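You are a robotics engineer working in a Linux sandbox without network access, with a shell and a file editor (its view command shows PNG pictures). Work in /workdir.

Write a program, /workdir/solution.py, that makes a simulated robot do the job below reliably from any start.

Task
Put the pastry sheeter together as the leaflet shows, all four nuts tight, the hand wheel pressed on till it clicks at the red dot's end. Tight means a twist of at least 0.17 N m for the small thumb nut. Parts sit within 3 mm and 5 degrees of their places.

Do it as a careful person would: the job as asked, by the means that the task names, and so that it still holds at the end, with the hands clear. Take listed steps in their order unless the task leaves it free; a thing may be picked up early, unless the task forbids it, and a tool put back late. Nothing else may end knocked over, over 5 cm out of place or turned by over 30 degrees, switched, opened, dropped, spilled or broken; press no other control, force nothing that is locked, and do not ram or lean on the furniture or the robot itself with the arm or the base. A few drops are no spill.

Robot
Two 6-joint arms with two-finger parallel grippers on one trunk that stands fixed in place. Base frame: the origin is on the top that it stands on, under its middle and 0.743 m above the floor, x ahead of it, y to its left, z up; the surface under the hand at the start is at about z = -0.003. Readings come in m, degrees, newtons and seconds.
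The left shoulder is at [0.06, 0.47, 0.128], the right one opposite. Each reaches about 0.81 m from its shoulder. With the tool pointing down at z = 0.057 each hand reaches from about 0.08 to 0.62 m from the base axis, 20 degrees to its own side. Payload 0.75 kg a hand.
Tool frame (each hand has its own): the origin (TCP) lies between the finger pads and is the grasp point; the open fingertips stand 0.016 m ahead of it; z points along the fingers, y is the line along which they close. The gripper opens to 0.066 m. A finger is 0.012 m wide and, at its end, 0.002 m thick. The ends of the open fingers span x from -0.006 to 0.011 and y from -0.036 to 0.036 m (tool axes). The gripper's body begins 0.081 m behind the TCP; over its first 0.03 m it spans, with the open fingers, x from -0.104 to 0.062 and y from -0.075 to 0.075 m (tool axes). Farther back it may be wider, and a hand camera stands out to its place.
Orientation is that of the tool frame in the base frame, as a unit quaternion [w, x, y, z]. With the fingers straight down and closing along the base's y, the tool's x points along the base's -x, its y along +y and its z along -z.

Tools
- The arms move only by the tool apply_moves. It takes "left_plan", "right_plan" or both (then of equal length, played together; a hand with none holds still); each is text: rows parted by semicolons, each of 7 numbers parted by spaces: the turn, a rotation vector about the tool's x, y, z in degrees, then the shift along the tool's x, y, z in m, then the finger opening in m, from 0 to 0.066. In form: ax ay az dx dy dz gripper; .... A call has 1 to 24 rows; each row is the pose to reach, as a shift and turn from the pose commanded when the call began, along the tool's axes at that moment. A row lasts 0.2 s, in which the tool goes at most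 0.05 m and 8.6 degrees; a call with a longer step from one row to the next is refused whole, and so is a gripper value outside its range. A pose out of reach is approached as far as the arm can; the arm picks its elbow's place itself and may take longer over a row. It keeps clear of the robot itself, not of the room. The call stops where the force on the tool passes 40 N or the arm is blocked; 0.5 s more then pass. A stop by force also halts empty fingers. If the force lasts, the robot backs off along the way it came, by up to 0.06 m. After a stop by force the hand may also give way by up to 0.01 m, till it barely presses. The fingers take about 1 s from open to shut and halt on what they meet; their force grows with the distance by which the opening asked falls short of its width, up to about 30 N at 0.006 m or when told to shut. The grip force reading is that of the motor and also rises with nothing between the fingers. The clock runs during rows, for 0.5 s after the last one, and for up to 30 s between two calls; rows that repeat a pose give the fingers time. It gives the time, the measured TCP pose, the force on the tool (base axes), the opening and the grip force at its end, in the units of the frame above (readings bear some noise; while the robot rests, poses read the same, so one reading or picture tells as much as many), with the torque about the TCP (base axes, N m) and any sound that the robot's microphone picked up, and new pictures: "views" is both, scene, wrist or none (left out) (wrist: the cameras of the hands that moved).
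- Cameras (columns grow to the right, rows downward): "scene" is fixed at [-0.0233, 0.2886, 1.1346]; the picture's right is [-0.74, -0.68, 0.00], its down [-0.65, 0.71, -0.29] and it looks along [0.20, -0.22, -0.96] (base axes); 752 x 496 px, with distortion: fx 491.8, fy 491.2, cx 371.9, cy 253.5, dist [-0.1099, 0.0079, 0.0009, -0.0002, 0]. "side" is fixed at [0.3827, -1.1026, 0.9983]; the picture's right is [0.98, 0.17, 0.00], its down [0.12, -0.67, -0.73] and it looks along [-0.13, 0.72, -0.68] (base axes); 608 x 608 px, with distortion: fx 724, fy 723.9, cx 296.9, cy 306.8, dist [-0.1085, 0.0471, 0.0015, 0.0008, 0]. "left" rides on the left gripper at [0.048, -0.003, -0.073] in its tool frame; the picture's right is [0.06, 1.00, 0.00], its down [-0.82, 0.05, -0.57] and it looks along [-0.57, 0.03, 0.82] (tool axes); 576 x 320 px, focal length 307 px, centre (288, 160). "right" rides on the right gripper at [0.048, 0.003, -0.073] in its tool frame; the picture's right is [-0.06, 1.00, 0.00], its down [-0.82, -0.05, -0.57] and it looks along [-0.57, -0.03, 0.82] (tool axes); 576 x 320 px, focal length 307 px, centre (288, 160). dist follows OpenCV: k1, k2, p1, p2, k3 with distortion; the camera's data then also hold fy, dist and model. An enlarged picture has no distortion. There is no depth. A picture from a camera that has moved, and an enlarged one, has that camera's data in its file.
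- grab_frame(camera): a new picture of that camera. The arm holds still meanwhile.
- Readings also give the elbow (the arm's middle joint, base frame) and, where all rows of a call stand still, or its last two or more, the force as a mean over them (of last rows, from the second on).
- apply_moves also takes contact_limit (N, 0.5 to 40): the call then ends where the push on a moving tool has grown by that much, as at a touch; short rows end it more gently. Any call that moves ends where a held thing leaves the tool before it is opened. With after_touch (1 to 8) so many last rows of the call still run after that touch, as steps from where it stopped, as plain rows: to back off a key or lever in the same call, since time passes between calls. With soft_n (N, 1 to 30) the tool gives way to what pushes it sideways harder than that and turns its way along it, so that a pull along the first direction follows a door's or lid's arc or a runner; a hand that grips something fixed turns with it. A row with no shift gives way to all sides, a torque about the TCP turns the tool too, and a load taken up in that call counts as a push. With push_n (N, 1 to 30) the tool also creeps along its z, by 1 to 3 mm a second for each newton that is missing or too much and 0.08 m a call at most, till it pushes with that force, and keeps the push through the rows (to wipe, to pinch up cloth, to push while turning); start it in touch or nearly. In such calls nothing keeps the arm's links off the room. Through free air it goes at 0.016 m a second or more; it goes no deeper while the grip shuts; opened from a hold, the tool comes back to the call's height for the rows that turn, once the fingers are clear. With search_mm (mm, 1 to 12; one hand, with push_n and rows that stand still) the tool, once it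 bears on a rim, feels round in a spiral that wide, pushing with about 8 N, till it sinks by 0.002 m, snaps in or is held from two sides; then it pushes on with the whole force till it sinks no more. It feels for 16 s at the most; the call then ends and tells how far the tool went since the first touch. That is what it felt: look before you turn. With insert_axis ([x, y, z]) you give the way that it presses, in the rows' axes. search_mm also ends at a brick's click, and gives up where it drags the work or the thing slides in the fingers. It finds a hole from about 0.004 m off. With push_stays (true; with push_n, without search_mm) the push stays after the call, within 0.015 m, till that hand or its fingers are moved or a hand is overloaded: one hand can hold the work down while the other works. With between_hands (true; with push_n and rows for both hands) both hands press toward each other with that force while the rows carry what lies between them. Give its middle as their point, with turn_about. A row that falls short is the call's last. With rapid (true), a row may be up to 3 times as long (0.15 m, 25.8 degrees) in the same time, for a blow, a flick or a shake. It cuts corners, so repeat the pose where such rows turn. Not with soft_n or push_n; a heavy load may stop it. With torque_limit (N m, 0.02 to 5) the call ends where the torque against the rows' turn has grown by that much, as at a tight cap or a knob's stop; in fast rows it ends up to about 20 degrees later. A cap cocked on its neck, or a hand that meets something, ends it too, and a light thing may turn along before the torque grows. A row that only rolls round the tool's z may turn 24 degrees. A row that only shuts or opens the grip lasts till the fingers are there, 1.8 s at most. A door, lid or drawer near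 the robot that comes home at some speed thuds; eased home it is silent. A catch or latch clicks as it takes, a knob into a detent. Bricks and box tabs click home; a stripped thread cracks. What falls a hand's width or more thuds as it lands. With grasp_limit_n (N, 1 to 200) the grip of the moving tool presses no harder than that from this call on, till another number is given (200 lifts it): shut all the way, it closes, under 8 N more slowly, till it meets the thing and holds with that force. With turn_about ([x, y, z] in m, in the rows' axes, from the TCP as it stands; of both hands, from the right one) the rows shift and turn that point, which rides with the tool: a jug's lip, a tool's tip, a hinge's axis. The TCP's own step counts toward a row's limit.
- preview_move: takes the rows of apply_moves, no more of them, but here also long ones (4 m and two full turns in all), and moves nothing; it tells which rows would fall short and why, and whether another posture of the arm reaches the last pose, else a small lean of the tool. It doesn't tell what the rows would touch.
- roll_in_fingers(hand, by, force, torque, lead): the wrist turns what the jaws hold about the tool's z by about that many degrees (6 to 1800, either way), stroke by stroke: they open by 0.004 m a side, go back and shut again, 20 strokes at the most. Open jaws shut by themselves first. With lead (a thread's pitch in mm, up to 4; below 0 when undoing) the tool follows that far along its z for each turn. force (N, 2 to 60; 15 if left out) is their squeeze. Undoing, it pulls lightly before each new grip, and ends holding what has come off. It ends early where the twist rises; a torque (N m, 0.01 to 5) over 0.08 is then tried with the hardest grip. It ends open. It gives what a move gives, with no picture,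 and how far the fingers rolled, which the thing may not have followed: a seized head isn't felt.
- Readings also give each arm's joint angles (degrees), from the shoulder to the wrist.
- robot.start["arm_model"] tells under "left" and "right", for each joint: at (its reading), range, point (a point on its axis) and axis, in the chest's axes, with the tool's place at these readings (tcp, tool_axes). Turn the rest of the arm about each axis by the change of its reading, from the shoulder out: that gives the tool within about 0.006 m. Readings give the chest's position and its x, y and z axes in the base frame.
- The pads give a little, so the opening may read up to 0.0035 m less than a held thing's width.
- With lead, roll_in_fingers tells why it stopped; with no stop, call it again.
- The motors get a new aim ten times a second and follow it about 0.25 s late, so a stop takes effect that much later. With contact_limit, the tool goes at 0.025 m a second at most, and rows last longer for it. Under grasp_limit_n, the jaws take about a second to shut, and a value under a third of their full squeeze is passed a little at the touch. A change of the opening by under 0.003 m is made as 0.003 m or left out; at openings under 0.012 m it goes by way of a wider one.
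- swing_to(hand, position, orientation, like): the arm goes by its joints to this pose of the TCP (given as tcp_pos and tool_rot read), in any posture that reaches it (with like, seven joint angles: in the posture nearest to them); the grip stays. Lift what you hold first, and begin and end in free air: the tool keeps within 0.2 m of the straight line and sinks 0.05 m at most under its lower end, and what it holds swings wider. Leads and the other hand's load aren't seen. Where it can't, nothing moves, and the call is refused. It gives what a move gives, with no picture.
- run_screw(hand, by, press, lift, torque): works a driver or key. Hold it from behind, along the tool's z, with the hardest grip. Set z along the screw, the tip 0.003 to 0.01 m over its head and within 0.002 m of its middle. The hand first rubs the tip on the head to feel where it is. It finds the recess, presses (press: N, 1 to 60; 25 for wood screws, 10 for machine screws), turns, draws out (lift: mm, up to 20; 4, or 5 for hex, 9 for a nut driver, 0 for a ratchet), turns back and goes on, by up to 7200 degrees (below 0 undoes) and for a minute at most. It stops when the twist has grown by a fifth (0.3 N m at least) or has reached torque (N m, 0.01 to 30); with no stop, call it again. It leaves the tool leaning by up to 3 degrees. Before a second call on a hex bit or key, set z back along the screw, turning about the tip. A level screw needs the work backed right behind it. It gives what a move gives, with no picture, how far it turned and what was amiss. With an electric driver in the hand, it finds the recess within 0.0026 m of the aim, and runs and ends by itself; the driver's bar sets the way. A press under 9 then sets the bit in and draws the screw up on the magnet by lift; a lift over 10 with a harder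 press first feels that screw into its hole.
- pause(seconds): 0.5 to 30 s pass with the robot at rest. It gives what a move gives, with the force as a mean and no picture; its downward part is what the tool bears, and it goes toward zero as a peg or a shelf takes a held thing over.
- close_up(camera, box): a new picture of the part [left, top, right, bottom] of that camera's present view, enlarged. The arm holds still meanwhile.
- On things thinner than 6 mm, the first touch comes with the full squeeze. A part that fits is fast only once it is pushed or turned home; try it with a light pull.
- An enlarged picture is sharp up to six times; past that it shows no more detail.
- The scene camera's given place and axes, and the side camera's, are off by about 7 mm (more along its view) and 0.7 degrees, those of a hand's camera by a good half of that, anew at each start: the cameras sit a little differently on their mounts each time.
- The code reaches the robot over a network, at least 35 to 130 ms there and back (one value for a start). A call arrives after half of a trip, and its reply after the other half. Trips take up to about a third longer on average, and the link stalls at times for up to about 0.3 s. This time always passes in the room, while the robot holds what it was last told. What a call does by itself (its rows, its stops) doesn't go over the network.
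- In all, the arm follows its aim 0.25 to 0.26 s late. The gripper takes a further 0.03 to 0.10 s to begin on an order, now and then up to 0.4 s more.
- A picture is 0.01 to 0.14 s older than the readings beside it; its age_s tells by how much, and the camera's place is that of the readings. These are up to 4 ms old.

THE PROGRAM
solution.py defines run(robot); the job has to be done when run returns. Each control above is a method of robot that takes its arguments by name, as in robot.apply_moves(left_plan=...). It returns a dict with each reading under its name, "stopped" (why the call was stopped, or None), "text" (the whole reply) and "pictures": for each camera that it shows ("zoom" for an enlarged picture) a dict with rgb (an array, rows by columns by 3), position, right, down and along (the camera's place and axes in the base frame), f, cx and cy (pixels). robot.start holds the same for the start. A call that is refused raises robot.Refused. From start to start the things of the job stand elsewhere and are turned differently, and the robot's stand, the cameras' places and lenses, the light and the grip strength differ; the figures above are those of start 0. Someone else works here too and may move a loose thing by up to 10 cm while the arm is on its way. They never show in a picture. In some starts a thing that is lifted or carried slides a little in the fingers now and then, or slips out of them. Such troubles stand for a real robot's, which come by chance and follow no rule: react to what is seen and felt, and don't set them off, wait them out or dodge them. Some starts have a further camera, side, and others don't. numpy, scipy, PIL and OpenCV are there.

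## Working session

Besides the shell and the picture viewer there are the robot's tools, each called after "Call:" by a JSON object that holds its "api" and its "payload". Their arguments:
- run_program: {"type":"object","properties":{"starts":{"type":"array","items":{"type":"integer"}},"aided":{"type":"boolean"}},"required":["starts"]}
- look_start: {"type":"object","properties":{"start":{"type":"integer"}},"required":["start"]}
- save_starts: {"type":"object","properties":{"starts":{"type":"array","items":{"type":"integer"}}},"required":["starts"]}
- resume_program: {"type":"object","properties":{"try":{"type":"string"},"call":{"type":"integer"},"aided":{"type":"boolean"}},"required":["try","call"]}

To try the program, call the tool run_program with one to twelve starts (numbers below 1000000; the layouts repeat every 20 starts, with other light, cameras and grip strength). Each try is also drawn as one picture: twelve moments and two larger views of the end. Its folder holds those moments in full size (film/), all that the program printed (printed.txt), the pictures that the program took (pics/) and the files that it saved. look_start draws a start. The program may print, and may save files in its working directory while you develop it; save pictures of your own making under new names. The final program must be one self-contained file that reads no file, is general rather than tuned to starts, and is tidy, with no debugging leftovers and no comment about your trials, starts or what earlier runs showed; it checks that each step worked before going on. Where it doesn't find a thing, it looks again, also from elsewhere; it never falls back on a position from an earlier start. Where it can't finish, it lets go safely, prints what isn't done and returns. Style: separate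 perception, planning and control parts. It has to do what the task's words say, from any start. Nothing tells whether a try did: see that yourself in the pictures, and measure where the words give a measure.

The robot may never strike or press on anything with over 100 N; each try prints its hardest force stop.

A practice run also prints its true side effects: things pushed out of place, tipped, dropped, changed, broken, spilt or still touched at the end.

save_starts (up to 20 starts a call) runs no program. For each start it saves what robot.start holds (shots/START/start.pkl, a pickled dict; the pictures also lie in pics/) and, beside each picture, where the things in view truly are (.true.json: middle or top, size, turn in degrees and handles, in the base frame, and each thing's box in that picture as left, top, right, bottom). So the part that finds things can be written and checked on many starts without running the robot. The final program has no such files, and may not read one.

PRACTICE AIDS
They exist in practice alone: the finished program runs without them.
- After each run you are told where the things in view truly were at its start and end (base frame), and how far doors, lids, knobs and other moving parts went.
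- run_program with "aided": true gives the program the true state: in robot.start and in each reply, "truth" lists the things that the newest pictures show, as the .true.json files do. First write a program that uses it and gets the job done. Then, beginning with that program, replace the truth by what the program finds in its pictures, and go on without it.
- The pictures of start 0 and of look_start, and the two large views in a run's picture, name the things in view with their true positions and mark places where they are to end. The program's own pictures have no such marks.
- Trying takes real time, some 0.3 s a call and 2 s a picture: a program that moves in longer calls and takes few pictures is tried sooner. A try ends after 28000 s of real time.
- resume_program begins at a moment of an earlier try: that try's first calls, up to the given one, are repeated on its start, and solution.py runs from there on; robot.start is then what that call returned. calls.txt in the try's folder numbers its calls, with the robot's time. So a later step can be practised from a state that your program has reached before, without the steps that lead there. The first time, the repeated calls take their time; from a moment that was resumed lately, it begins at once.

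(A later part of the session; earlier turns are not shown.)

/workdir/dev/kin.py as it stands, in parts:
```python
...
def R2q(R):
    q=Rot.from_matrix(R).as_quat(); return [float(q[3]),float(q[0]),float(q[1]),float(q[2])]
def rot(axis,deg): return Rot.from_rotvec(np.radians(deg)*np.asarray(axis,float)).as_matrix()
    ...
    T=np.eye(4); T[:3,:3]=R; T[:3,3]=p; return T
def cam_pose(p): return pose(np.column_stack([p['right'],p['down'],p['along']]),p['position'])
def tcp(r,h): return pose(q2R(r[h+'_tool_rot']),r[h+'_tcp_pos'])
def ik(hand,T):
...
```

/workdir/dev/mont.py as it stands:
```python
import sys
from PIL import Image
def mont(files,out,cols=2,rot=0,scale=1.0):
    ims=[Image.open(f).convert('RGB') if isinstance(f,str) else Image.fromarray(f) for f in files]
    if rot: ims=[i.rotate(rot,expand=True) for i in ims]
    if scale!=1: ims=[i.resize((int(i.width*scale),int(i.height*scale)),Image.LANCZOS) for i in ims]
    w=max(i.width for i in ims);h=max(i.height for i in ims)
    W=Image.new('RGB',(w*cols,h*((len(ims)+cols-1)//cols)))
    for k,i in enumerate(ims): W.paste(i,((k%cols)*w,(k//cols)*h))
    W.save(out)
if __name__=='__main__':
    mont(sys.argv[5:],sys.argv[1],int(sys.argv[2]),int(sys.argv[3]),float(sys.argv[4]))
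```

View /workdir/dev/m.png

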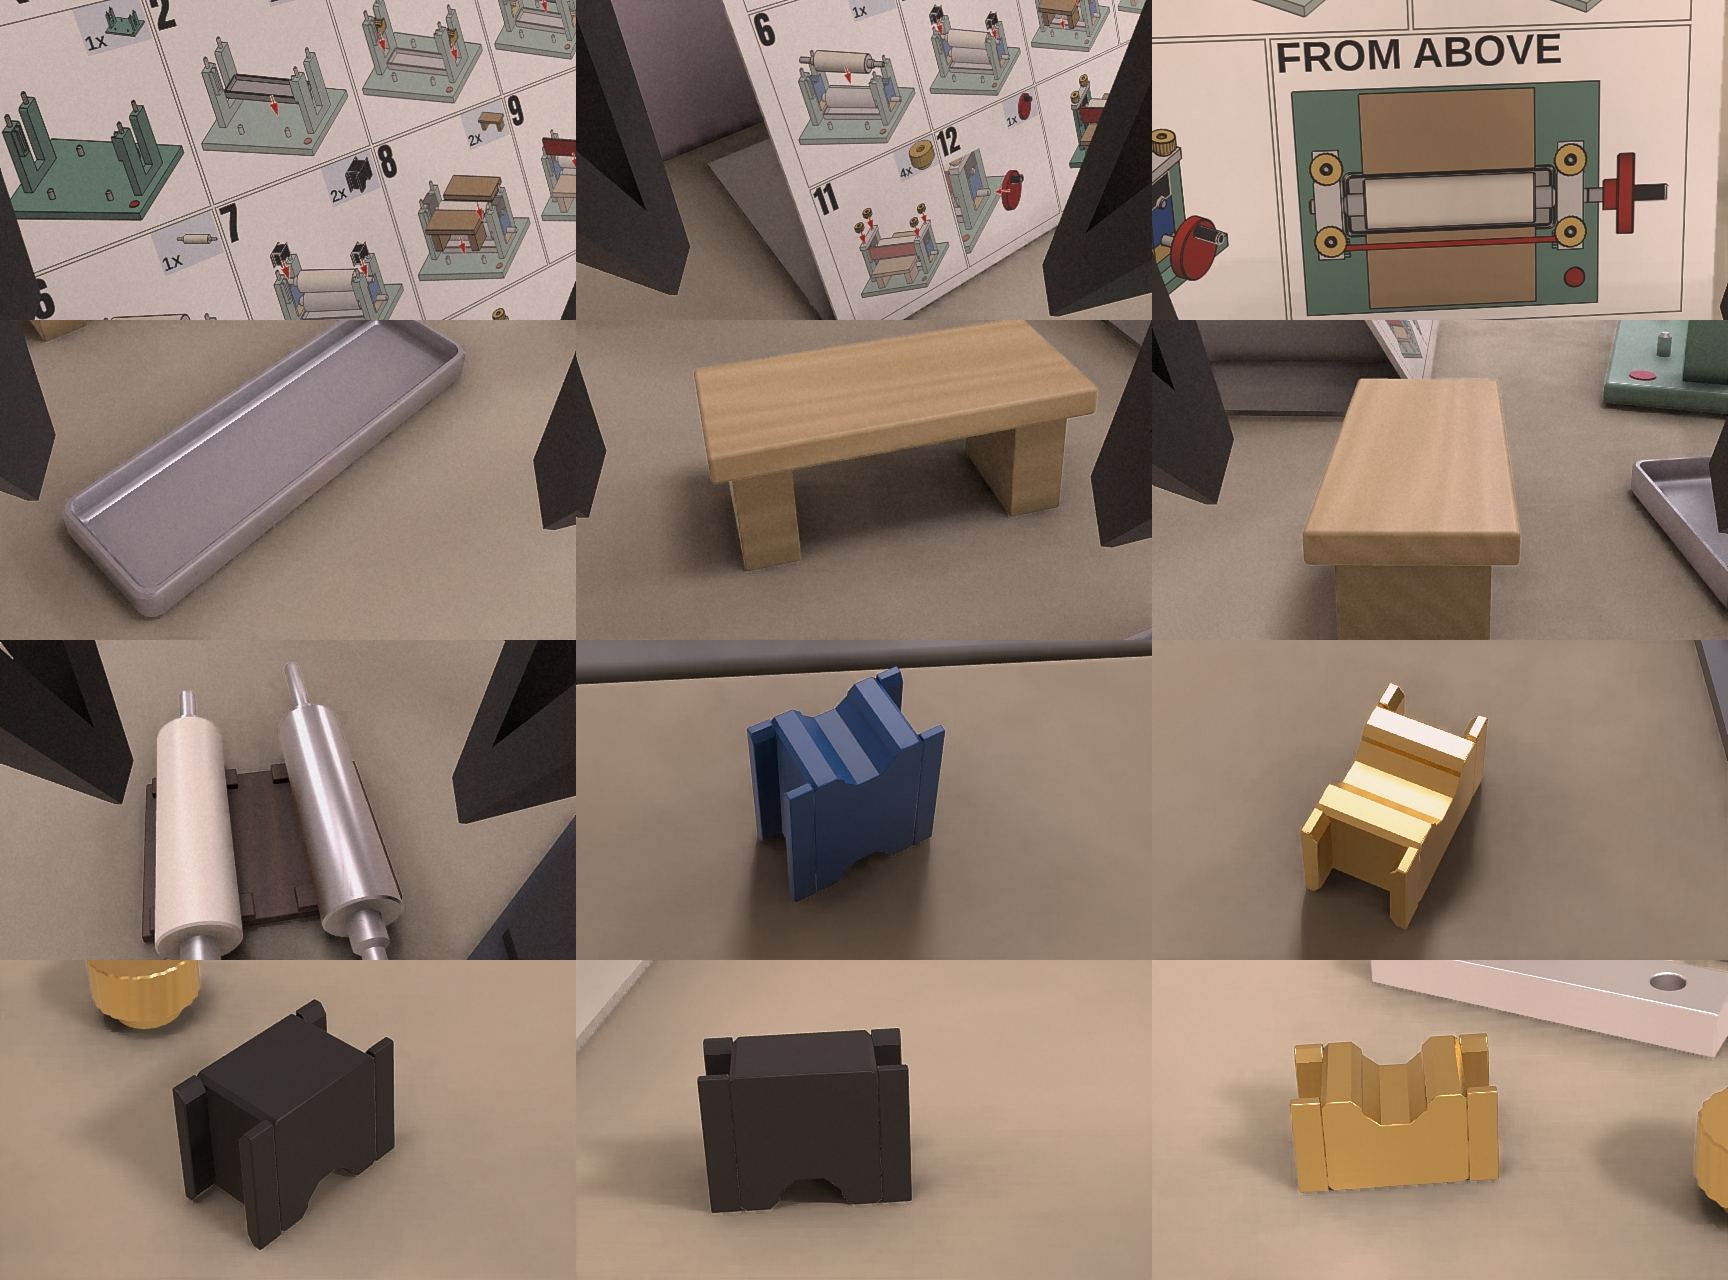

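View /workdir/dev/m2.png

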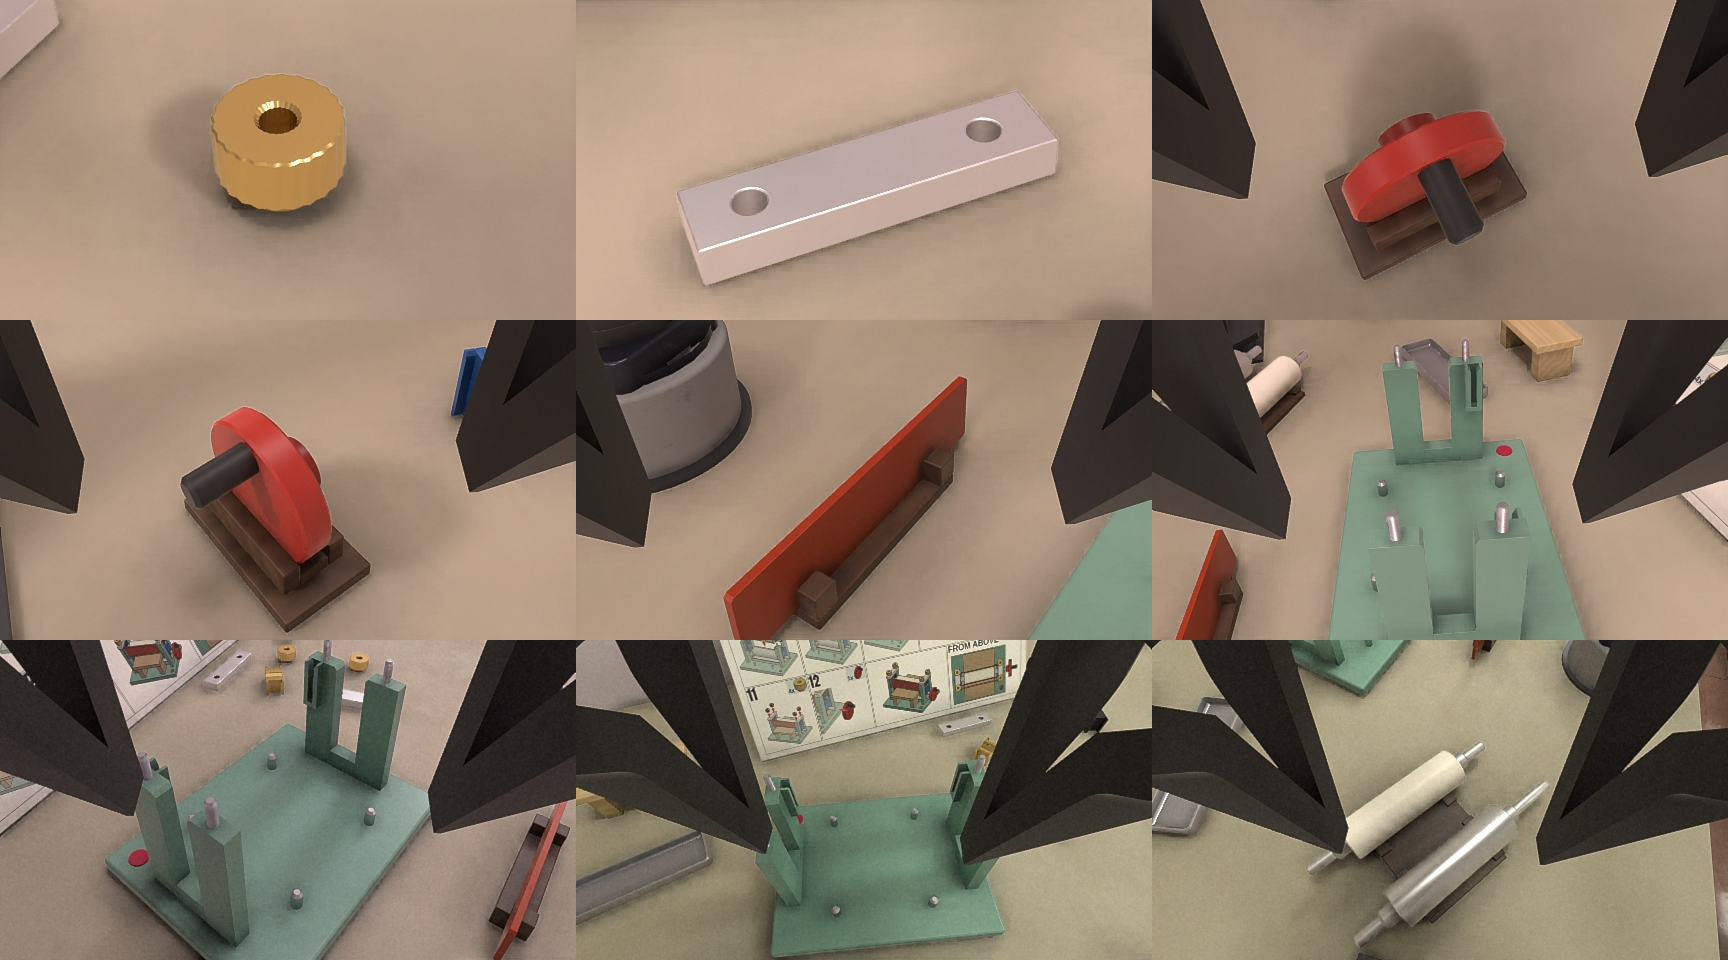

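View /workdir/dev/m3.png

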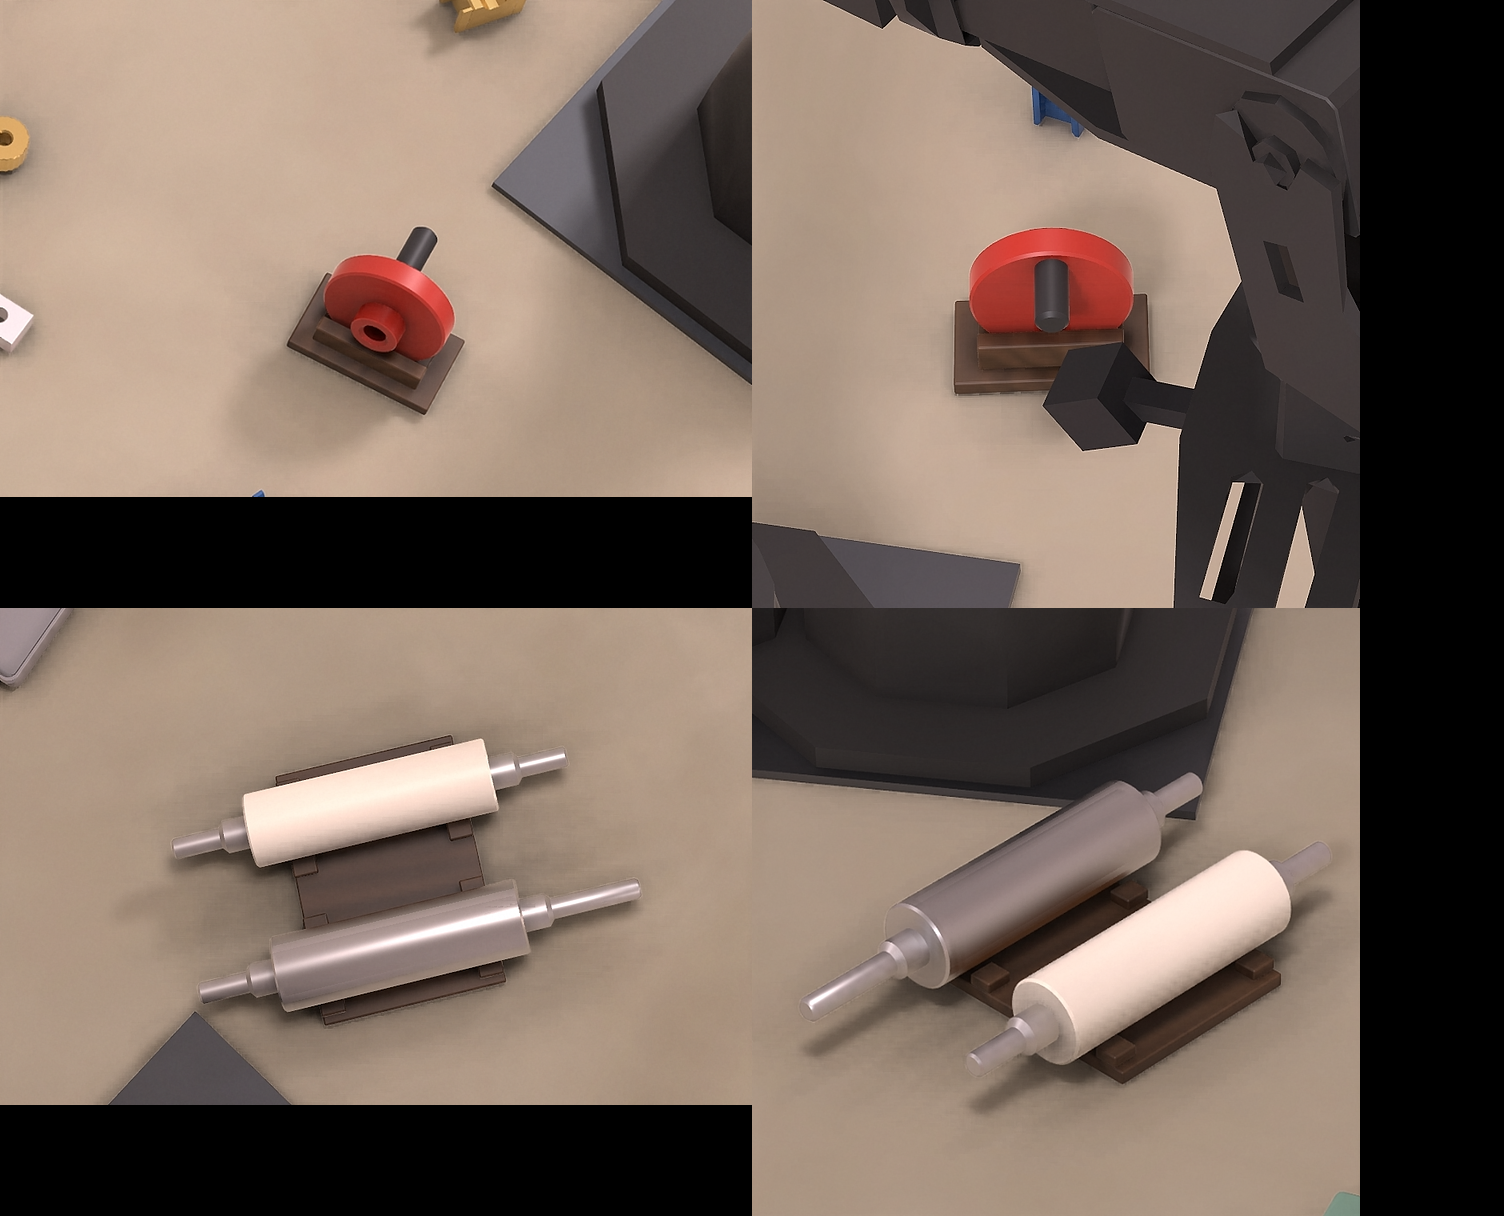

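```bash
cd /workdir; mkdir -p src; cat > src/a_geom.py <<'EOF'
"""Assembles the pastry sheeter with two arms.

The joints are too soft and their readings too far off for blind moves, so every
pick and every fit is steered by the hand cameras: a wire model of each thing is
laid over the picture, and the arm moves till the model stands where it should.

Parts of this file: geometry, shapes, perception, planning, control, the job.
"""
import itertools

import cv2
import numpy as np
from scipy.spatial import ConvexHull
from scipy.spatial.transform import Rotation

# =============================================================================
# Geometry
# =============================================================================

MM = 0.001
DEG = np.pi / 180
EX, EY, EZ = np.eye(3)
HANDS = ("left", "right")


def unit(v):
    v = np.asarray(v, float)
    return v / np.maximum(np.linalg.norm(v, axis=-1, keepdims=True), 1e-12)


def rotation(vector):
    return cv2.Rodrigues(np.asarray(vector, float))[0]


def rotation_vector(matrix):
    return Rotation.from_matrix(matrix[:3, :3]).as_rotvec()


def pose(matrix=np.eye(3), place=(0, 0, 0)):
    result = np.eye(4)
    result[:3, :3], result[:3, 3] = matrix, place
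    return result


def shift(vector):
    return pose(place=vector)


def turn(axis, degrees, about=(0, 0, 0)):
    matrix = rotation(np.multiply(axis, degrees * DEG))
    return pose(matrix, about - matrix @ about)


def inverse(T):
    return pose(T[:3, :3].T, -T[:3, :3].T @ T[:3, 3])


def moved(T, points):
    return np.asarray(points) @ T[:3, :3].T + T[:3, 3]


def from_step(step):
    """The pose of six numbers: a rotation vector, then a shift."""
    return pose(rotation(step[:3]), step[3:])


def to_step(T):
    return np.r_[rotation_vector(T), T[:3, 3]]


def gap(A, B):
    """How far two poses lie apart, in m and in degrees."""
    step = to_step(inverse(A) @ B)
    return np.linalg.norm(step[3:]), np.linalg.norm(step[:3]) / DEG


def between(A, B, share):
    return A @ from_step(share * to_step(inverse(A) @ B))


def cross_matrix(v):
    return np.array([[0, -v[2], v[1]], [v[2], 0, -v[0]], [-v[1], v[0], 0]])


def adjoint(T):
    """Carries a small step from the axes of T into the axes that T is given in."""
    R = T[:3, :3]
    return np.block([[R, np.zeros((3, 3))], [cross_matrix(T[:3, 3]) @ R, R]])


def spread(degrees, millimetres):
    """The covariance of a step with these standard deviations."""
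    return np.diag(np.r_[np.ones(3) * degrees * DEG, np.ones(3) * millimetres * MM] ** 2)


def carried(T, covariance):
    return adjoint(T) @ covariance @ adjoint(T).T


def heading(vector):
    return np.arctan2(vector[1], vector[0]) / DEG


def angle_between(a, b):
    return np.arccos(np.clip(unit(a) @ unit(b), -1, 1)) / DEG


def wrapped(degrees):
    return (degrees + 180) % 360 - 180


EOF
cat > src/b_solids.py <<'EOF'
# =============================================================================
# Shapes: every thing is a union of convex solids
# =============================================================================

MOST_PLANES = 14


class Solid:
    """A convex body: its corners, its bounding planes and samples of its edges.

    An edge sample holds the point on the axis of the edge's rounding (0:3), the
    tangent (3:6), the normals of the two faces (6:9, 9:12), the rounding's radius
    (12) and, for the flank of a cylinder, which of its two outlines it is (13).
    """

    def __init__(self, corners, edges, colour):
        self.corners = np.asarray(corners, float)
        self.edges = np.asarray(edges, float).reshape(-1, 14)
        self.colour = colour
        planes = ConvexHull(self.corners).equations
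        self.planes = planes[np.unique(planes.round(4) + 0.0, axis=0, return_index=True)[1]]


def stations(length, pitch):
    count = int(np.clip(round(length / pitch), 1, 40))
    return (np.arange(count) + 0.5) / count


def polyhedron(corners, colour, bevel=0.3, pitch=2.0):
    corners = np.asarray(corners, float)
    hull = ConvexHull(corners)
    edges = []
    for face, neighbours in enumerate(hull.neighbors):
        for other in neighbours[neighbours > face]:
            n1, n2 = hull.equations[face, :3], hull.equations[other, :3]
            if n1 @ n2 > 0.9999:
                continue
            a, b = corners[np.intersect1d(hull.simplices[face], hull.simplices[other])]
            inward = bevel * (n1 + n2) / (1 + n1 @ n2)
            edges += [np.r_[a + s * (b - a) - inward, unit(b - a), n1, n2, bevel, 0]
                      for s in stations(np.linalg.norm(b - a), pitch)]
    return Solid(corners, edges, colour)


def box(xs, ys, zs, colour, bevel=0.3, pitch=2.0):
    return polyhedron(list(itertools.product(xs, ys, zs)), colour, bevel, pitch)


def prism(xs, outline, colour, bevel=0.3, pitch=2.0):
    return polyhedron([(x, y, z) for x in xs for y, z in outline], colour, bevel, pitch)


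def cylinder(start, end, radius, colour, bevel=0.3, pitch=2.0):
    start, end = np.asarray(start, float), np.asarray(end, float)
    axis = unit(end - start)
    u = unit(np.cross(axis, EY if abs(axis[1]) < 0.9 else EX))
    v = np.cross(axis, u)

    def ring(count):
        angles = (np.arange(count) + 0.5) * 2 * np.pi / count
        return np.outer(np.cos(angles), u) + np.outer(np.sin(angles), v)

    edges = [np.r_[start + s * (end - start), axis, u, u, radius, side]
             for s in stations(np.linalg.norm(end - start), pitch) for side in (-1, 1)]
    for centre, outward in ((start, -axis), (end, axis)):
        edges += [np.r_[centre + (radius - bevel) * n - bevel * outward,
                        np.cross(axis, n), n, outward, bevel, 0]
                  for n in ring(int(np.clip(2 * np.pi * radius / pitch, 12, 48)))]
    corners = np.vstack([centre + radius * ring(12) for centre in (start, end)])
    return Solid(corners, edges, colour)


def circle(centre, normal, radius):
    """Edge samples of a hole's rim or a printed dot on a flat face."""
    u = unit(np.cross(normal, EY))
    v = np.cross(normal, u)
    angles = np.arange(16) * np.pi / 8
    return [np.r_[centre + radius * n, np.cross(normal, n), normal, normal, 0, 0]
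            for n in np.outer(np.cos(angles), u) + np.outer(np.sin(angles), v)]


class Shape:
    """Solids and face marks given in mm, brought to m at the scale of this kit."""

    def __init__(self, solids, marks=(), scale=1.0):
        size = scale * MM
        self.colours = [solid.colour for solid in solids]
        self.corners = [solid.corners * size for solid in solids]
        self.planes = np.array([np.resize(solid.planes, (MOST_PLANES, 4)) for solid in solids])
        self.planes[..., 3] *= size
        groups = [solid.edges for solid in solids] + [np.array(mark) for mark in marks]
        self.owner = np.repeat(np.arange(len(groups)), [len(group) for group in groups])
        self.edges = np.vstack(groups)
        self.edges[:, [0, 1, 2, 12]] *= size
        every = np.vstack(self.corners)
        self.low, self.high = every.min(0), every.max(0)
        self.middle = (self.low + self.high) / 2
        self.radius = np.linalg.norm(every - self.middle, axis=1).max()
        self.centres = np.array([corners.mean(0) for corners in self.corners])
        self.radii = np.array([np.linalg.norm(c - c.mean(0), axis=1).max() for c in self.corners])

    def crossings(self, points, eye, grown=0.0):
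        """Which sight lines from points to the eye pass through which solids, and
        at what share of the way they leave them."""
        way = eye - points
        lengths = np.linalg.norm(way, axis=1, keepdims=True)
        offsets = eye - self.centres
        along = (way / lengths) @ offsets.T
        near = (offsets ** 2).sum(1) - along ** 2 < (self.radii + 2 * abs(grown)) ** 2
        line, solid = np.nonzero(near)
        normals = self.planes[solid, :, :3]
        height = np.einsum("npk,nk->np", normals, points[line]) + self.planes[solid, :, 3] - grown
        rate = np.einsum("npk,nk->np", normals, way[line])
        share = -height / np.where(np.abs(rate) < 1e-12, 1e-12, rate)
        enter = np.where(rate <= -1e-12, share, 0).max(1, initial=0)
        leave = np.where(rate > -1e-12, share, 1).min(1, initial=1)
        through = enter < leave
        return line[through], solid[through], leave[through]

    def hides(self, points, eye, grown=0.0, owner=None):
        line, solid, _ = self.crossings(points, eye, grown)
        hidden = np.zeros(len(points), bool)
        hidden[line if owner is None else line[solid != owner[line]]] = True
        return hidden

    def outline(self, eye):
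        """The edge points that an eye sees, their tangents, and which are silhouettes."""
        e = self.edges
        sight = e[:, 0:3] - eye
        front1 = (sight * e[:, 6:9]).sum(1) < -e[:, 12]
        front2 = (sight * e[:, 9:12]).sum(1) < -e[:, 12]
        shown = front1 | front2 | (e[:, 13] != 0)
        rim = ((front1 != front2) | (e[:, 13] != 0))[shown]
        e, sight = e[shown], sight[shown]
        tangent, radius, bisector = e[:, 3:6], e[:, 12:13], unit(e[:, 6:9] + e[:, 9:12])
        sight = sight - (sight * tangent).sum(1, keepdims=True) * tangent
        ratio = np.minimum(radius / (np.linalg.norm(sight, axis=1, keepdims=True) + 1e-9), 1)
        across = np.cross(tangent, unit(sight))
        side = np.where(e[:, 13] != 0, e[:, 13], np.sign((across * bisector).sum(1)))
        grazing = side[:, None] * np.sqrt(1 - ratio ** 2) * across - ratio * unit(sight)
        points = e[:, 0:3] + radius * np.where(rim[:, None], grazing, bisector)
        free = ~self.hides(points, eye, -0.05 * MM, self.owner[shown]) & (ratio[:, 0] < 1)
        return points[free], tangent[free], rim[free]

    def distance(self, points):
        """A lower bound of each point's distance from the shape; below zero inside."""
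        heights = points @ self.planes[..., :3].reshape(-1, 3).T + self.planes[..., 3].ravel()
        return heights.reshape(len(points), -1, MOST_PLANES).max(2).min(1)


EOF
cat > src/d_track.py <<'EOF'
# =============================================================================
# Perception
# =============================================================================

class Picture:
    """A picture without distortion, and the pose of the camera that took it."""

    def __init__(self, data, camera=None):
        self.rgb = np.ascontiguousarray(data["rgb"], np.uint8)
        self.f, self.centre = float(data["f"]), np.array([data["cx"], data["cy"]], float)
        self.size = np.array(self.rgb.shape[1::-1])
        self.lens = np.array([[self.f, 0, data["cx"]], [0, data.get("fy", self.f), data["cy"]],
                              [0, 0, 1]])
        self.distortion = np.asarray(data.get("dist", np.zeros(5)), float)
        if self.distortion.any():
            plain = self.lens.copy()
            plain[1, 1] = self.f
            self.rgb = cv2.undistort(self.rgb, self.lens, self.distortion, None, plain)
        axes = np.column_stack([data["right"], data["down"], data["along"]])
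        self.told = pose(Rotation.from_matrix(axes).as_matrix(), data["position"])
        self.camera = self.told if camera is None else camera
        self.tones = cv2.GaussianBlur(self.rgb.astype(np.float32) @ TONE_AXES, (0, 0), 0.7)
        self._fields = {}

    def pixels(self, points):
        local = moved(inverse(self.camera), points)
        return self.centre + self.f * local[..., :2] / np.maximum(local[..., 2:], 1e-4)

    def rays(self, pixels):
        flat = (np.asarray(pixels, float) - self.centre) / self.f
        return np.concatenate([flat, np.ones_like(flat[..., :1])], -1) @ self.camera[:3, :3].T

    def on_level(self, pixels, z):
        rays, eye = self.rays(pixels), self.camera[:3, 3]
        return eye + rays * (z - eye[2]) / np.minimum(rays[..., 2:], -1e-6)

    def holds(self, pixels, margin=2):
        return ((pixels >= margin) & (pixels <= self.size - margin)).all(-1)

    def sample(self, image, pixels):
        grid = (np.asarray(pixels) - 0.5).astype(np.float32).reshape(len(pixels), -1, 2)
        values = cv2.remap(image, grid, None, cv2.INTER_LINEAR, borderMode=cv2.BORDER_REPLICATE)
        return values.reshape(np.shape(pixels)[:-1] + image.shape[2:])

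    def edge_field(self, cell):
        """For eight directions, how clearly an edge runs through each cell of pixels."""
        if cell not in self._fields:
            tones = cv2.GaussianBlur(self.tones, (0, 0), 0.5 + 0.15 * cell)
            dx, dy = (cv2.Sobel(tones, cv2.CV_32F, *order, scale=0.125) for order in ((1, 0), (0, 1)))
            xx, yy, xy = (dx * dx).sum(2), (dy * dy).sum(2), (dx * dy).sum(2)
            power = xx + yy + 1e-6
            clear = power / (power + max(2.0 ** 2, 6 * np.median(power)))
            layers = []
            for angle in np.arange(8) * np.pi / 4:
                agree = np.maximum((np.cos(angle) * (xx - yy) + np.sin(angle) * 2 * xy) / power, 0)
                layer = cv2.blur((clear * agree ** 2).astype(np.float32), (cell | 1, cell | 1))
                layers.append(layer[cell // 2::cell, cell // 2::cell])
            self._fields[cell] = np.array(layers)
        return self._fields[cell]


# Brightness and two colour differences; colour counts more, as shadows have none.
TONE_AXES = np.array([[0.33, 0.8, 0.4], [0.34, -0.8, 0.4], [0.33, 0, -0.8]], np.float32)


def visible_edges(picture, members, where, screens=()):
    """The edge points of a rigid group of (shape, pose in the group) that a picture
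    shows past the screens, (shape, pose in the room); all in the group's axes."""
    eye = moved(inverse(where), picture.camera[:3, 3])
    blockers = [(shape, T, -0.05 * MM) for shape, T in members]
    blockers += [(shape, inverse(where) @ T, grown) for shape, T, grown in screens]
    found = []
    for index, (shape, T) in enumerate(members):
        points, tangents, rim = shape.outline(moved(inverse(T), eye))
        found.append(np.c_[moved(T, points), tangents @ T[:3, :3].T, rim, np.full(len(rim), index)])
    found = np.vstack(found)
    found = found[picture.holds(picture.pixels(moved(where, found[:, :3])), 3)]
    for index, (shape, T, grown) in enumerate(blockers):
        back = inverse(T)
        hidden = shape.hides(moved(back, found[:, :3]), moved(back, eye), grown)
        found = found[~hidden | (found[:, 7] == index)]
    return found[:, :3], found[:, 3:6], found[:, 6] > 0


def drawn(picture, where, points, tangents):
    """Where edge points fall in a picture, and the edges' normals there."""
    pixels = picture.pixels(moved(where, points))
    along = unit(picture.pixels(moved(where, points + 0.1 * MM * tangents)) - pixels)
    return pixels, along[:, ::-1] * (1, -1)


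def direction_bins(normals):
    return np.round(np.arctan2(normals[:, 1], normals[:, 0]) * 8 / np.pi).astype(int) % 8


def thinned(pixels, normals, cell):
    keys = np.floor(pixels / cell).astype(int) @ (8, 80000) + direction_bins(normals)
    return np.unique(keys, return_index=True)[1]


class EdgeMatches:
    """For each visible edge point of a model, the edges of a picture that lie near it."""
    CHOICES = 4

    def __init__(self, picture, members, where, screens, reach):
        points, tangents, rim = visible_edges(picture, members, where, screens)
        pixels, normals = drawn(picture, where, points, tangents)
        keep = thinned(pixels, normals, 3)
        self.picture, self.points, self.rim = picture, points[keep], rim[keep]
        self.pixels, self.normals = pixels[keep], normals[keep]
        self.offsets = self.clarity = np.zeros((0, self.CHOICES))
        if len(keep):
            self._search(int(reach) + 2)

    def _search(self, reach):
        across = np.arange(-reach - 1, reach + 2)[None, :, None, None] * self.normals[:, None, None]
        tangents = (self.normals[:, ::-1] * (1, -1))[:, None, None]
        grid = self.pixels[:, None, None] + across + np.arange(-2, 3)[:, None] * tangents
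        tones = self.picture.sample(self.picture.tones, grid)
        profile = tones.mean(2)
        slope = np.linalg.norm(profile[:, 2:] - profile[:, :-2], axis=2) / 2
        sideways = np.linalg.norm(tones[:, 1:-1, 3:].sum(2) - tones[:, 1:-1, :2].sum(2), axis=2) / 6
        before, here, after = slope[:, :-2], slope[:, 1:-1], slope[:, 2:]
        strongest = cv2.dilate(slope, np.ones((1, 7), np.uint8))[:, 1:-1]
        peak = (here > before) & (here >= after) & (here > 0.3 * strongest)
        peak &= here > 2 * sideways[:, 1:-1]
        floor = max(1.5, 2.5 * np.quantile(slope, 0.3))
        clarity = peak * here ** 2 / (here ** 2 + floor ** 2) * np.sqrt(here / (strongest + 1e-6))
        offsets = np.arange(1 - reach, reach) + 0.5 * (after - before) / np.maximum(
            2 * here - before - after, 1e-6)
        best = np.argsort(-clarity, axis=1)[:, :self.CHOICES]
        self.clarity = np.take_along_axis(clarity, best, 1)
        self.offsets = np.where(self.clarity > 0, np.take_along_axis(offsets, best, 1), 99)

    def residuals(self, where, tolerance):
        """Each point's distance from its likeliest edge, the trust in that edge, and
        how the distance changes with a step of the pose."""
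        to_camera = inverse(self.picture.camera) @ where
        local = moved(to_camera, self.points)
        flat = local[:, :2] / local[:, 2:]
        gone = ((self.picture.centre + self.picture.f * flat - self.pixels) * self.normals).sum(1)
        misses = self.offsets - gone[:, None]
        trust = self.clarity * np.exp(-0.5 * (misses / tolerance) ** 2)
        choice = np.arange(len(gone)), trust.argmax(1)
        pull = np.c_[self.normals, -(flat * self.normals).sum(1)] * self.picture.f / local[:, 2:]
        pull = pull @ to_camera[:3, :3]
        return misses[choice], trust[choice], np.c_[np.cross(self.points, pull), pull]


class Fit:
    """A fitted pose, its covariance in its own axes, and how well the edges agree."""

    def __init__(self, where, covariance, score, count, strain):
        self.where, self.covariance = where, covariance
        self.score, self.count, self.strain = score, count, strain


def fit_edges(pictures, members, prior, covariance, screens=(), start=None, reaches=(8, 4, 2)):
    """Pulls a model onto the edges of the pictures, against a Gaussian prior."""
    stiffness = np.linalg.inv(covariance)
    where = prior if start is None else start
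    for reach in reaches:
        matches = [EdgeMatches(picture, members, where, screens, reach) for picture in pictures]
        worth = np.concatenate([np.where(match.rim, 1.0, 0.5) for match in matches])
        for tolerance in np.maximum(reach * np.array([0.6, 0.45, 0.35, 0.25]), 0.7):
            misses, trust, slopes = map(np.concatenate, zip(
                *(match.residuals(where, tolerance) for match in matches)))
            weighted = slopes.T * trust * worth / (1.4 * tolerance) ** 2
            firmness = weighted @ slopes + stiffness
            stray = to_step(inverse(prior) @ where)
            where = where @ from_step(np.linalg.solve(firmness, weighted @ misses - stiffness @ stray))
    trust = np.concatenate([match.residuals(where, 1.0)[1] for match in matches])
    return Fit(where, np.linalg.inv(firmness), trust @ worth / (worth.sum() + 3), len(worth),
               np.sqrt(stray @ stiffness @ stray))


def slide(picture, members, where, reach, screens=(), cell=3, count=1):
    """Slides a model's drawing over the picture by up to reach pixels; gives the best
    places as (score, shift in pixels)."""
    points, tangents, rim = visible_edges(picture, members, where, screens)
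    pixels, normals = drawn(picture, where, points, tangents)
    keep = thinned(pixels, normals, 1.5 * cell)
    keep = keep[::len(keep) // 300 + 1]
    if len(keep) < 8:
        return []
    steps = int(np.ceil(reach / cell))
    field = np.pad(picture.edge_field(cell), ((0, 0), (steps, steps + 1), (steps, steps + 1)))
    windows = np.lib.stride_tricks.sliding_window_view(field, (2 * steps + 1,) * 2, axis=(1, 2))
    columns, rows = (pixels[keep] // cell).astype(int).T
    worth = np.where(rim[keep], 1.0, 0.5).astype(np.float32)
    scores = np.tensordot(worth, windows[direction_bins(normals[keep]), rows, columns], 1)
    scores /= worth.sum() + 3
    tops = np.argwhere(scores >= cv2.dilate(scores, np.ones((5, 5), np.uint8)))
    tops = tops[np.argsort(-scores[tuple(tops.T)])[:count]]
    return [(float(scores[row, column]), cell * (np.array([column, row]) - steps))
            for row, column in tops]


EOF
cat > dev/lib.py <<'EOF'
import glob, pickle, json, sys, time, os
for _f in sorted(glob.glob('/workdir/src/[a-y]_*.py')):
    exec(compile(open(_f).read(), _f, 'exec'))
from PIL import Image
sys.path.insert(0,'/workdir/dev')
from mont import mont
np.set_printoptions(precision=2, suppress=True, linewidth=170)
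def overlay(pic, groups, screens=(), up=2, img=None):
    im = cv2.resize(pic.rgb, None, fx=up, fy=up, interpolation=cv2.INTER_CUBIC) if img is None else img
    for members, where in groups:
        p,t,rim = visible_edges(pic, members, where, screens)
        px,n = drawn(pic, where, p, t)
        for a,b,r in zip(px,n,rim):
            d=b[::-1]*(1,-1)*0.8
            cv2.line(im, tuple(((a*up-0.5-d)*16).astype(int)), tuple(((a*up-0.5+d)*16).astype(int)), (255,0,255) if r else (0,255,255), 1, cv2.LINE_AA, 4)
    return im
def show(T): 
    s=to_step(T); return np.r_[s[:3]/DEG, s[3:]/MM]
def load(f): return Picture(pickle.load(open(f,'rb')))
EOF
cat > dev/t1.py <<'EOF'
exec(open('/workdir/dev/lib.py').read())
def frame(k,B=12,X=85,T=6,Y0=12,Y1=40,H=111,S=20,SY=26,PX=44,PY=50,PH=24):
    so=[box((-105,105),(-80,80),(0,B),'g',1.5,4)]
    for sx in (-1,1):
        xs=(sx*(X-T),sx*(X+T))
        so.append(box(xs,(-Y0,Y0),(B,S),'g'))
        for sy in (-1,1):
            so.append(box(xs,(sy*Y0,sy*Y1),(B,H),'g'))
            so.append(cylinder((sx*X,sy*SY,H),(sx*X,sy*SY,129),3,'s'))
            so.append(cylinder((sx*PX,sy*PY,B),(sx*PX,sy*PY,PH),4,'s'))
    return Shape(so,[circle(np.array([88,-60,B+.3]),EZ,7)],k)
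sh=frame(0.938)
W=shift([0.304,0.019,-0.003])@turn(EZ,77)
ims=[]
for n in ('scene_frame','side_frame'):
    p=load(f'runs/005_start0/{n}.pkl')
    M=[(sh,np.eye(4))]
    t=time.time()
    s,d=slide(p,M,W,60)[0]; print(s,d,time.time()-t)
    W2=shift(p.on_level(p.pixels(W[:3,3])+d,W[2,3])-W[:3,3])@W
    f=fit_edges([p],M,W2,spread(2,20)); print(f.score,f.count,show(inverse(W)@f.where),time.time()-t)
    ims.append(overlay(p,[(M,f.where)]))
mont([ims[0][50:950,250:1300],ims[1][150:1150,150:1100]],'dev/m.png',2)
EOF
python3 dev/t1.py
```

```text
0.48414087295532227 [15 18] 0.06989884376525879
0.5136826007691583 947 [ 0.43 -0.03  0.3  -2.02  9.69 -9.44] 0.1023399829864502
0.43859267234802246 [18  3] 0.04866600036621094
0.40469906772998887 1242 [-0.41 -0.16  0.06  8.41 -5.57 -6.61] 0.08099150657653809
```

View /workdir/dev/m.png

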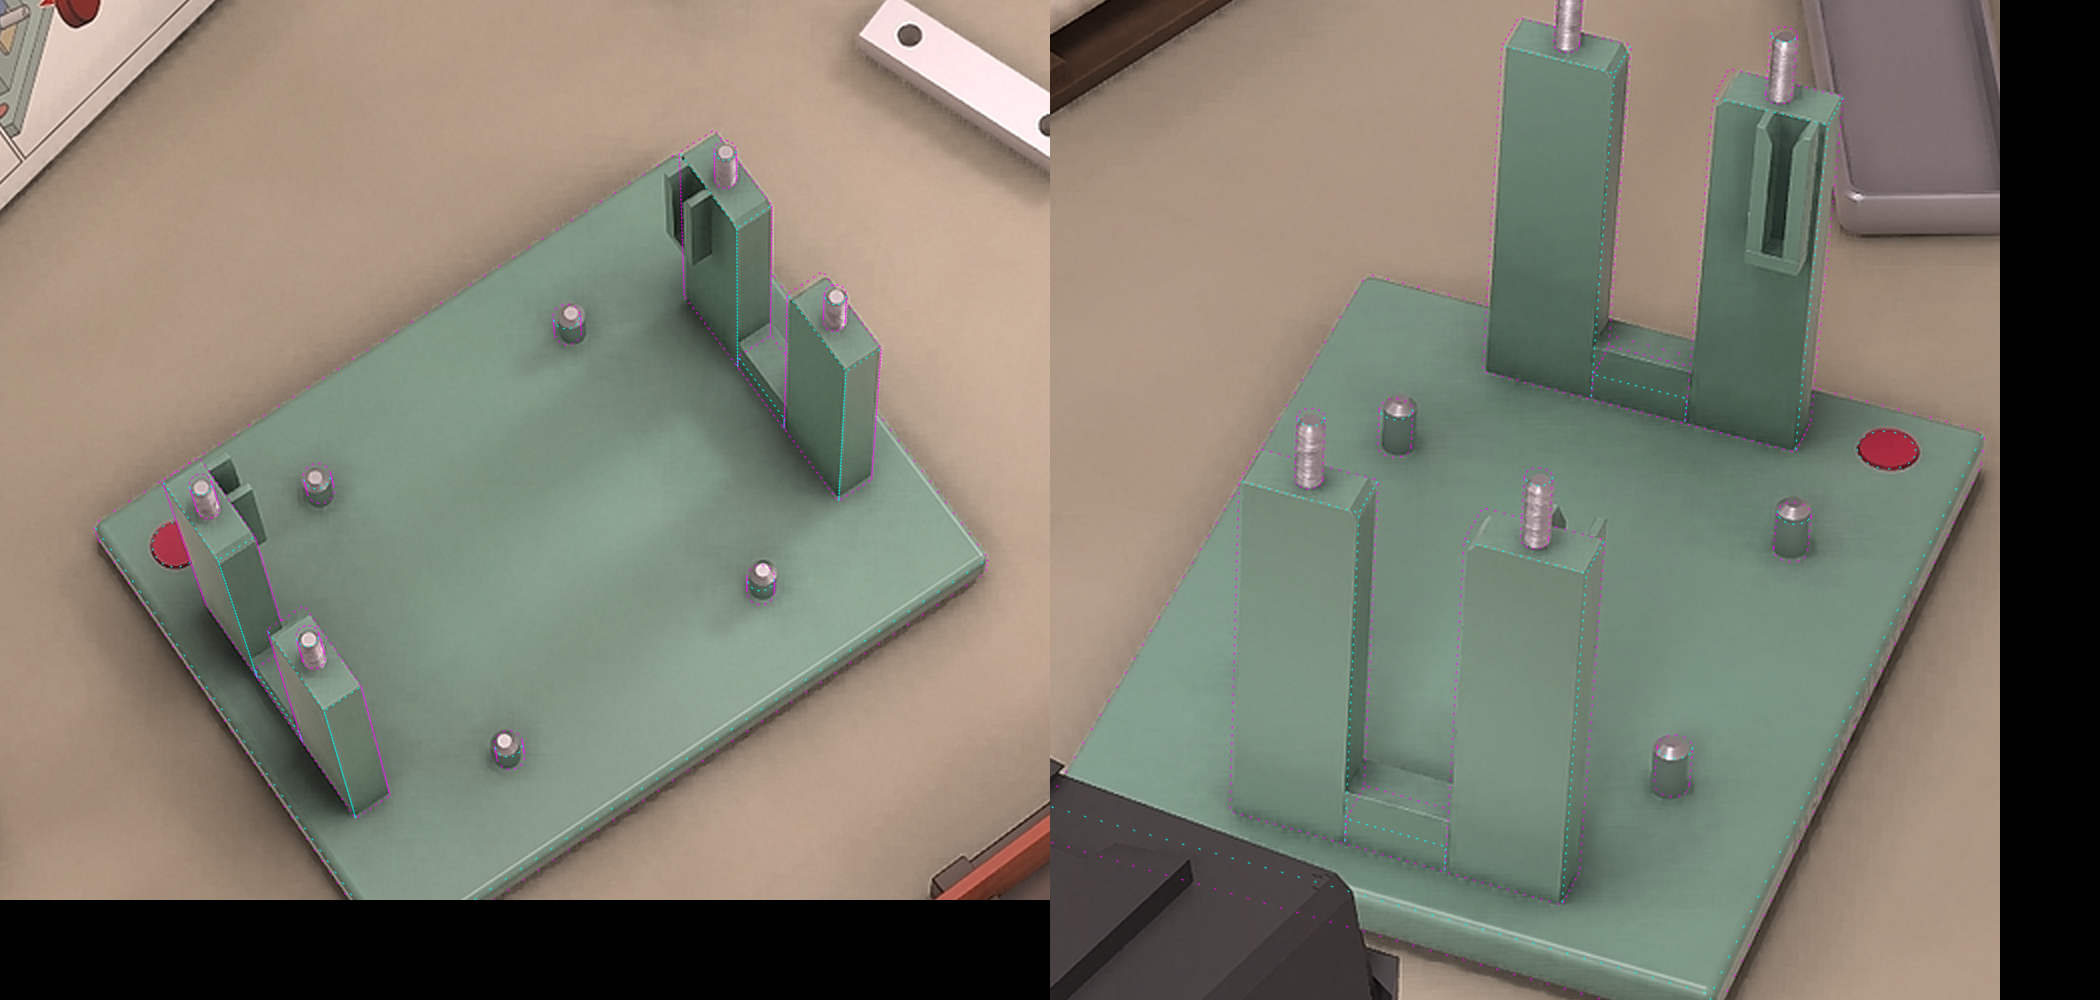

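```bash
cd /workdir; ls runs/005_start0/pics | head -14; cat > dev/exp_head.py <<'EOF'
import pickle
class Log:
    def __init__(s,robot):
        s.r=robot; s.start=robot.start; s.Refused=robot.Refused; s.f=open('log.pkl','wb'); s.tag=None
        pickle.dump(('start',{},robot.start,None),s.f)
    def __getattr__(s,n):
        def call(**k):
            r=getattr(s.r,n)(**k); pickle.dump((n,k,r,s.tag),s.f); s.f.flush(); return r
        return call
class Exp:
    def __init__(s,robot):
        s.r=Log(robot); d=s.last=robot.start
        s.X={h:np.linalg.inv(tcp(d,h))@cam_pose(d['pictures'][h]) for h in ('left','right')}
        s.cmd={h:tcp(d,h) for h in s.X}; s.g={h:0.066 for h in s.X}
    def swing(s,h,T):
        q=ik(h,T)
        if not q: return False
        try: s.last=s.r.swing_to(hand=h,position=list(map(float,T[:3,3])),orientation=R2q(T[:3,:3]),like=list(map(float,q[0])))
        except s.r.Refused as e: print(e); return False
        s.cmd[h]=T; return True
    def rows(s,h,Ts,g=None,**k):
        if g is not None: s.g[h]=g
        out=[]
        for T in Ts:
            D=np.linalg.inv(s.cmd[h])@T
            out.append(' '.join(f'{v:.6f}' for v in np.r_[Rot.from_matrix(D[:3,:3]).as_rotvec(degrees=True),D[:3,3],s.g[h]]))
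        s.cmd[h]=Ts[-1]
        s.last=s.r.apply_moves(**{h+'_plan':'; '.join(out)},**k); return s.last
    def lookpose(s,h,c,az,el,dist,lead=10):
        e=np.array(c)+dist*np.array([np.cos(np.radians(el))*np.cos(np.radians(az)),np.cos(np.radians(el))*np.sin(np.radians(az)),np.sin(np.radians(el))])
        z=unit(np.subtract(c,e)); x=unit(np.cross([0,0,1],z)); y=np.cross(z,x)
        return pose(np.column_stack([x,y,z])@rot([1,0,0],-lead),e)@np.linalg.inv(s.X[h])
    def zoom(s,h,p,c,size):
        v=np.linalg.inv(cam_pose(p))@np.r_[c,1]; u=p['cx']+p['f']*v[0]/v[2]; w=p['cy']+p['f']*v[1]/v[2]; H,W=p['rgb'].shape[:2]; z=min(p['f']*size/v[2]/2,H/2-.1)
        a=W/H; u=np.clip(u,z*a,W-z*a); w=np.clip(w,z,H-z)
        return s.r.close_up(camera=h,box=[float(max(0,u-z*a)),float(max(0,w-z)),float(min(W,u+z*a)),float(min(H,w+z))])
def down(p,yaw=0): return pose(rot([0,0,1],yaw)@np.diag([-1.,1,-1]),p)
EOF
cat dev/kin.py dev/exp_head.py > solution.py; cat >> solution.py <<'EOF'
def run(robot):
    E=Exp(robot); rng=np.random.default_rng(0)
    th=robot.start['truth']; c=[t for t in th if 'frame' in t['name']][0]['centre']
    home={'left':down([0.3,0.47,0.3]),'right':down([0.3,-0.47,0.3])}
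    for h in home: E.swing(h,home[h])
    for h in home:
        s=1 if h=='left' else -1
        azs=np.r_[np.linspace(40,200,10),np.linspace(200,40,8)]
        for az in azs:
            for _ in range(50):
                T=E.lookpose(h,c,s*az,rng.uniform(40,75),rng.uniform(0.22,0.3),12)
                if T[2,3]>0.18 and ik(h,T): break
            else: continue
            E.r.tag=('view',h,T)
            if E.swing(h,T):
                p=E.r.grab_frame(camera=h)['pictures'][h]
                if rng.random()<0.5: E.r.tag=('zoom',h,T); E.zoom(h,p,c,0.13)
        T=E.lookpose(h,c,s*130,65,0.23,12); E.swing(h,T)
        for ax in range(3):
            for d in (1,2,3,4,6,5,4,3,2,0):
                U=T.copy(); U[ax,3]+=d*0.001; E.r.tag=('step',h,U,ax,d)
                E.rows(h,[U],views='wrist')
        E.r.tag=None
        E.swing(h,home[h])
EOF
```

```text
000_left.json
000_left.png
000_right.json
000_right.png
000_scene.json
000_scene.png
000_side.json
000_side.png
003_left.json
003_left.png
004_zoom.json
004_zoom.png
006_left.json
006_left.png
```

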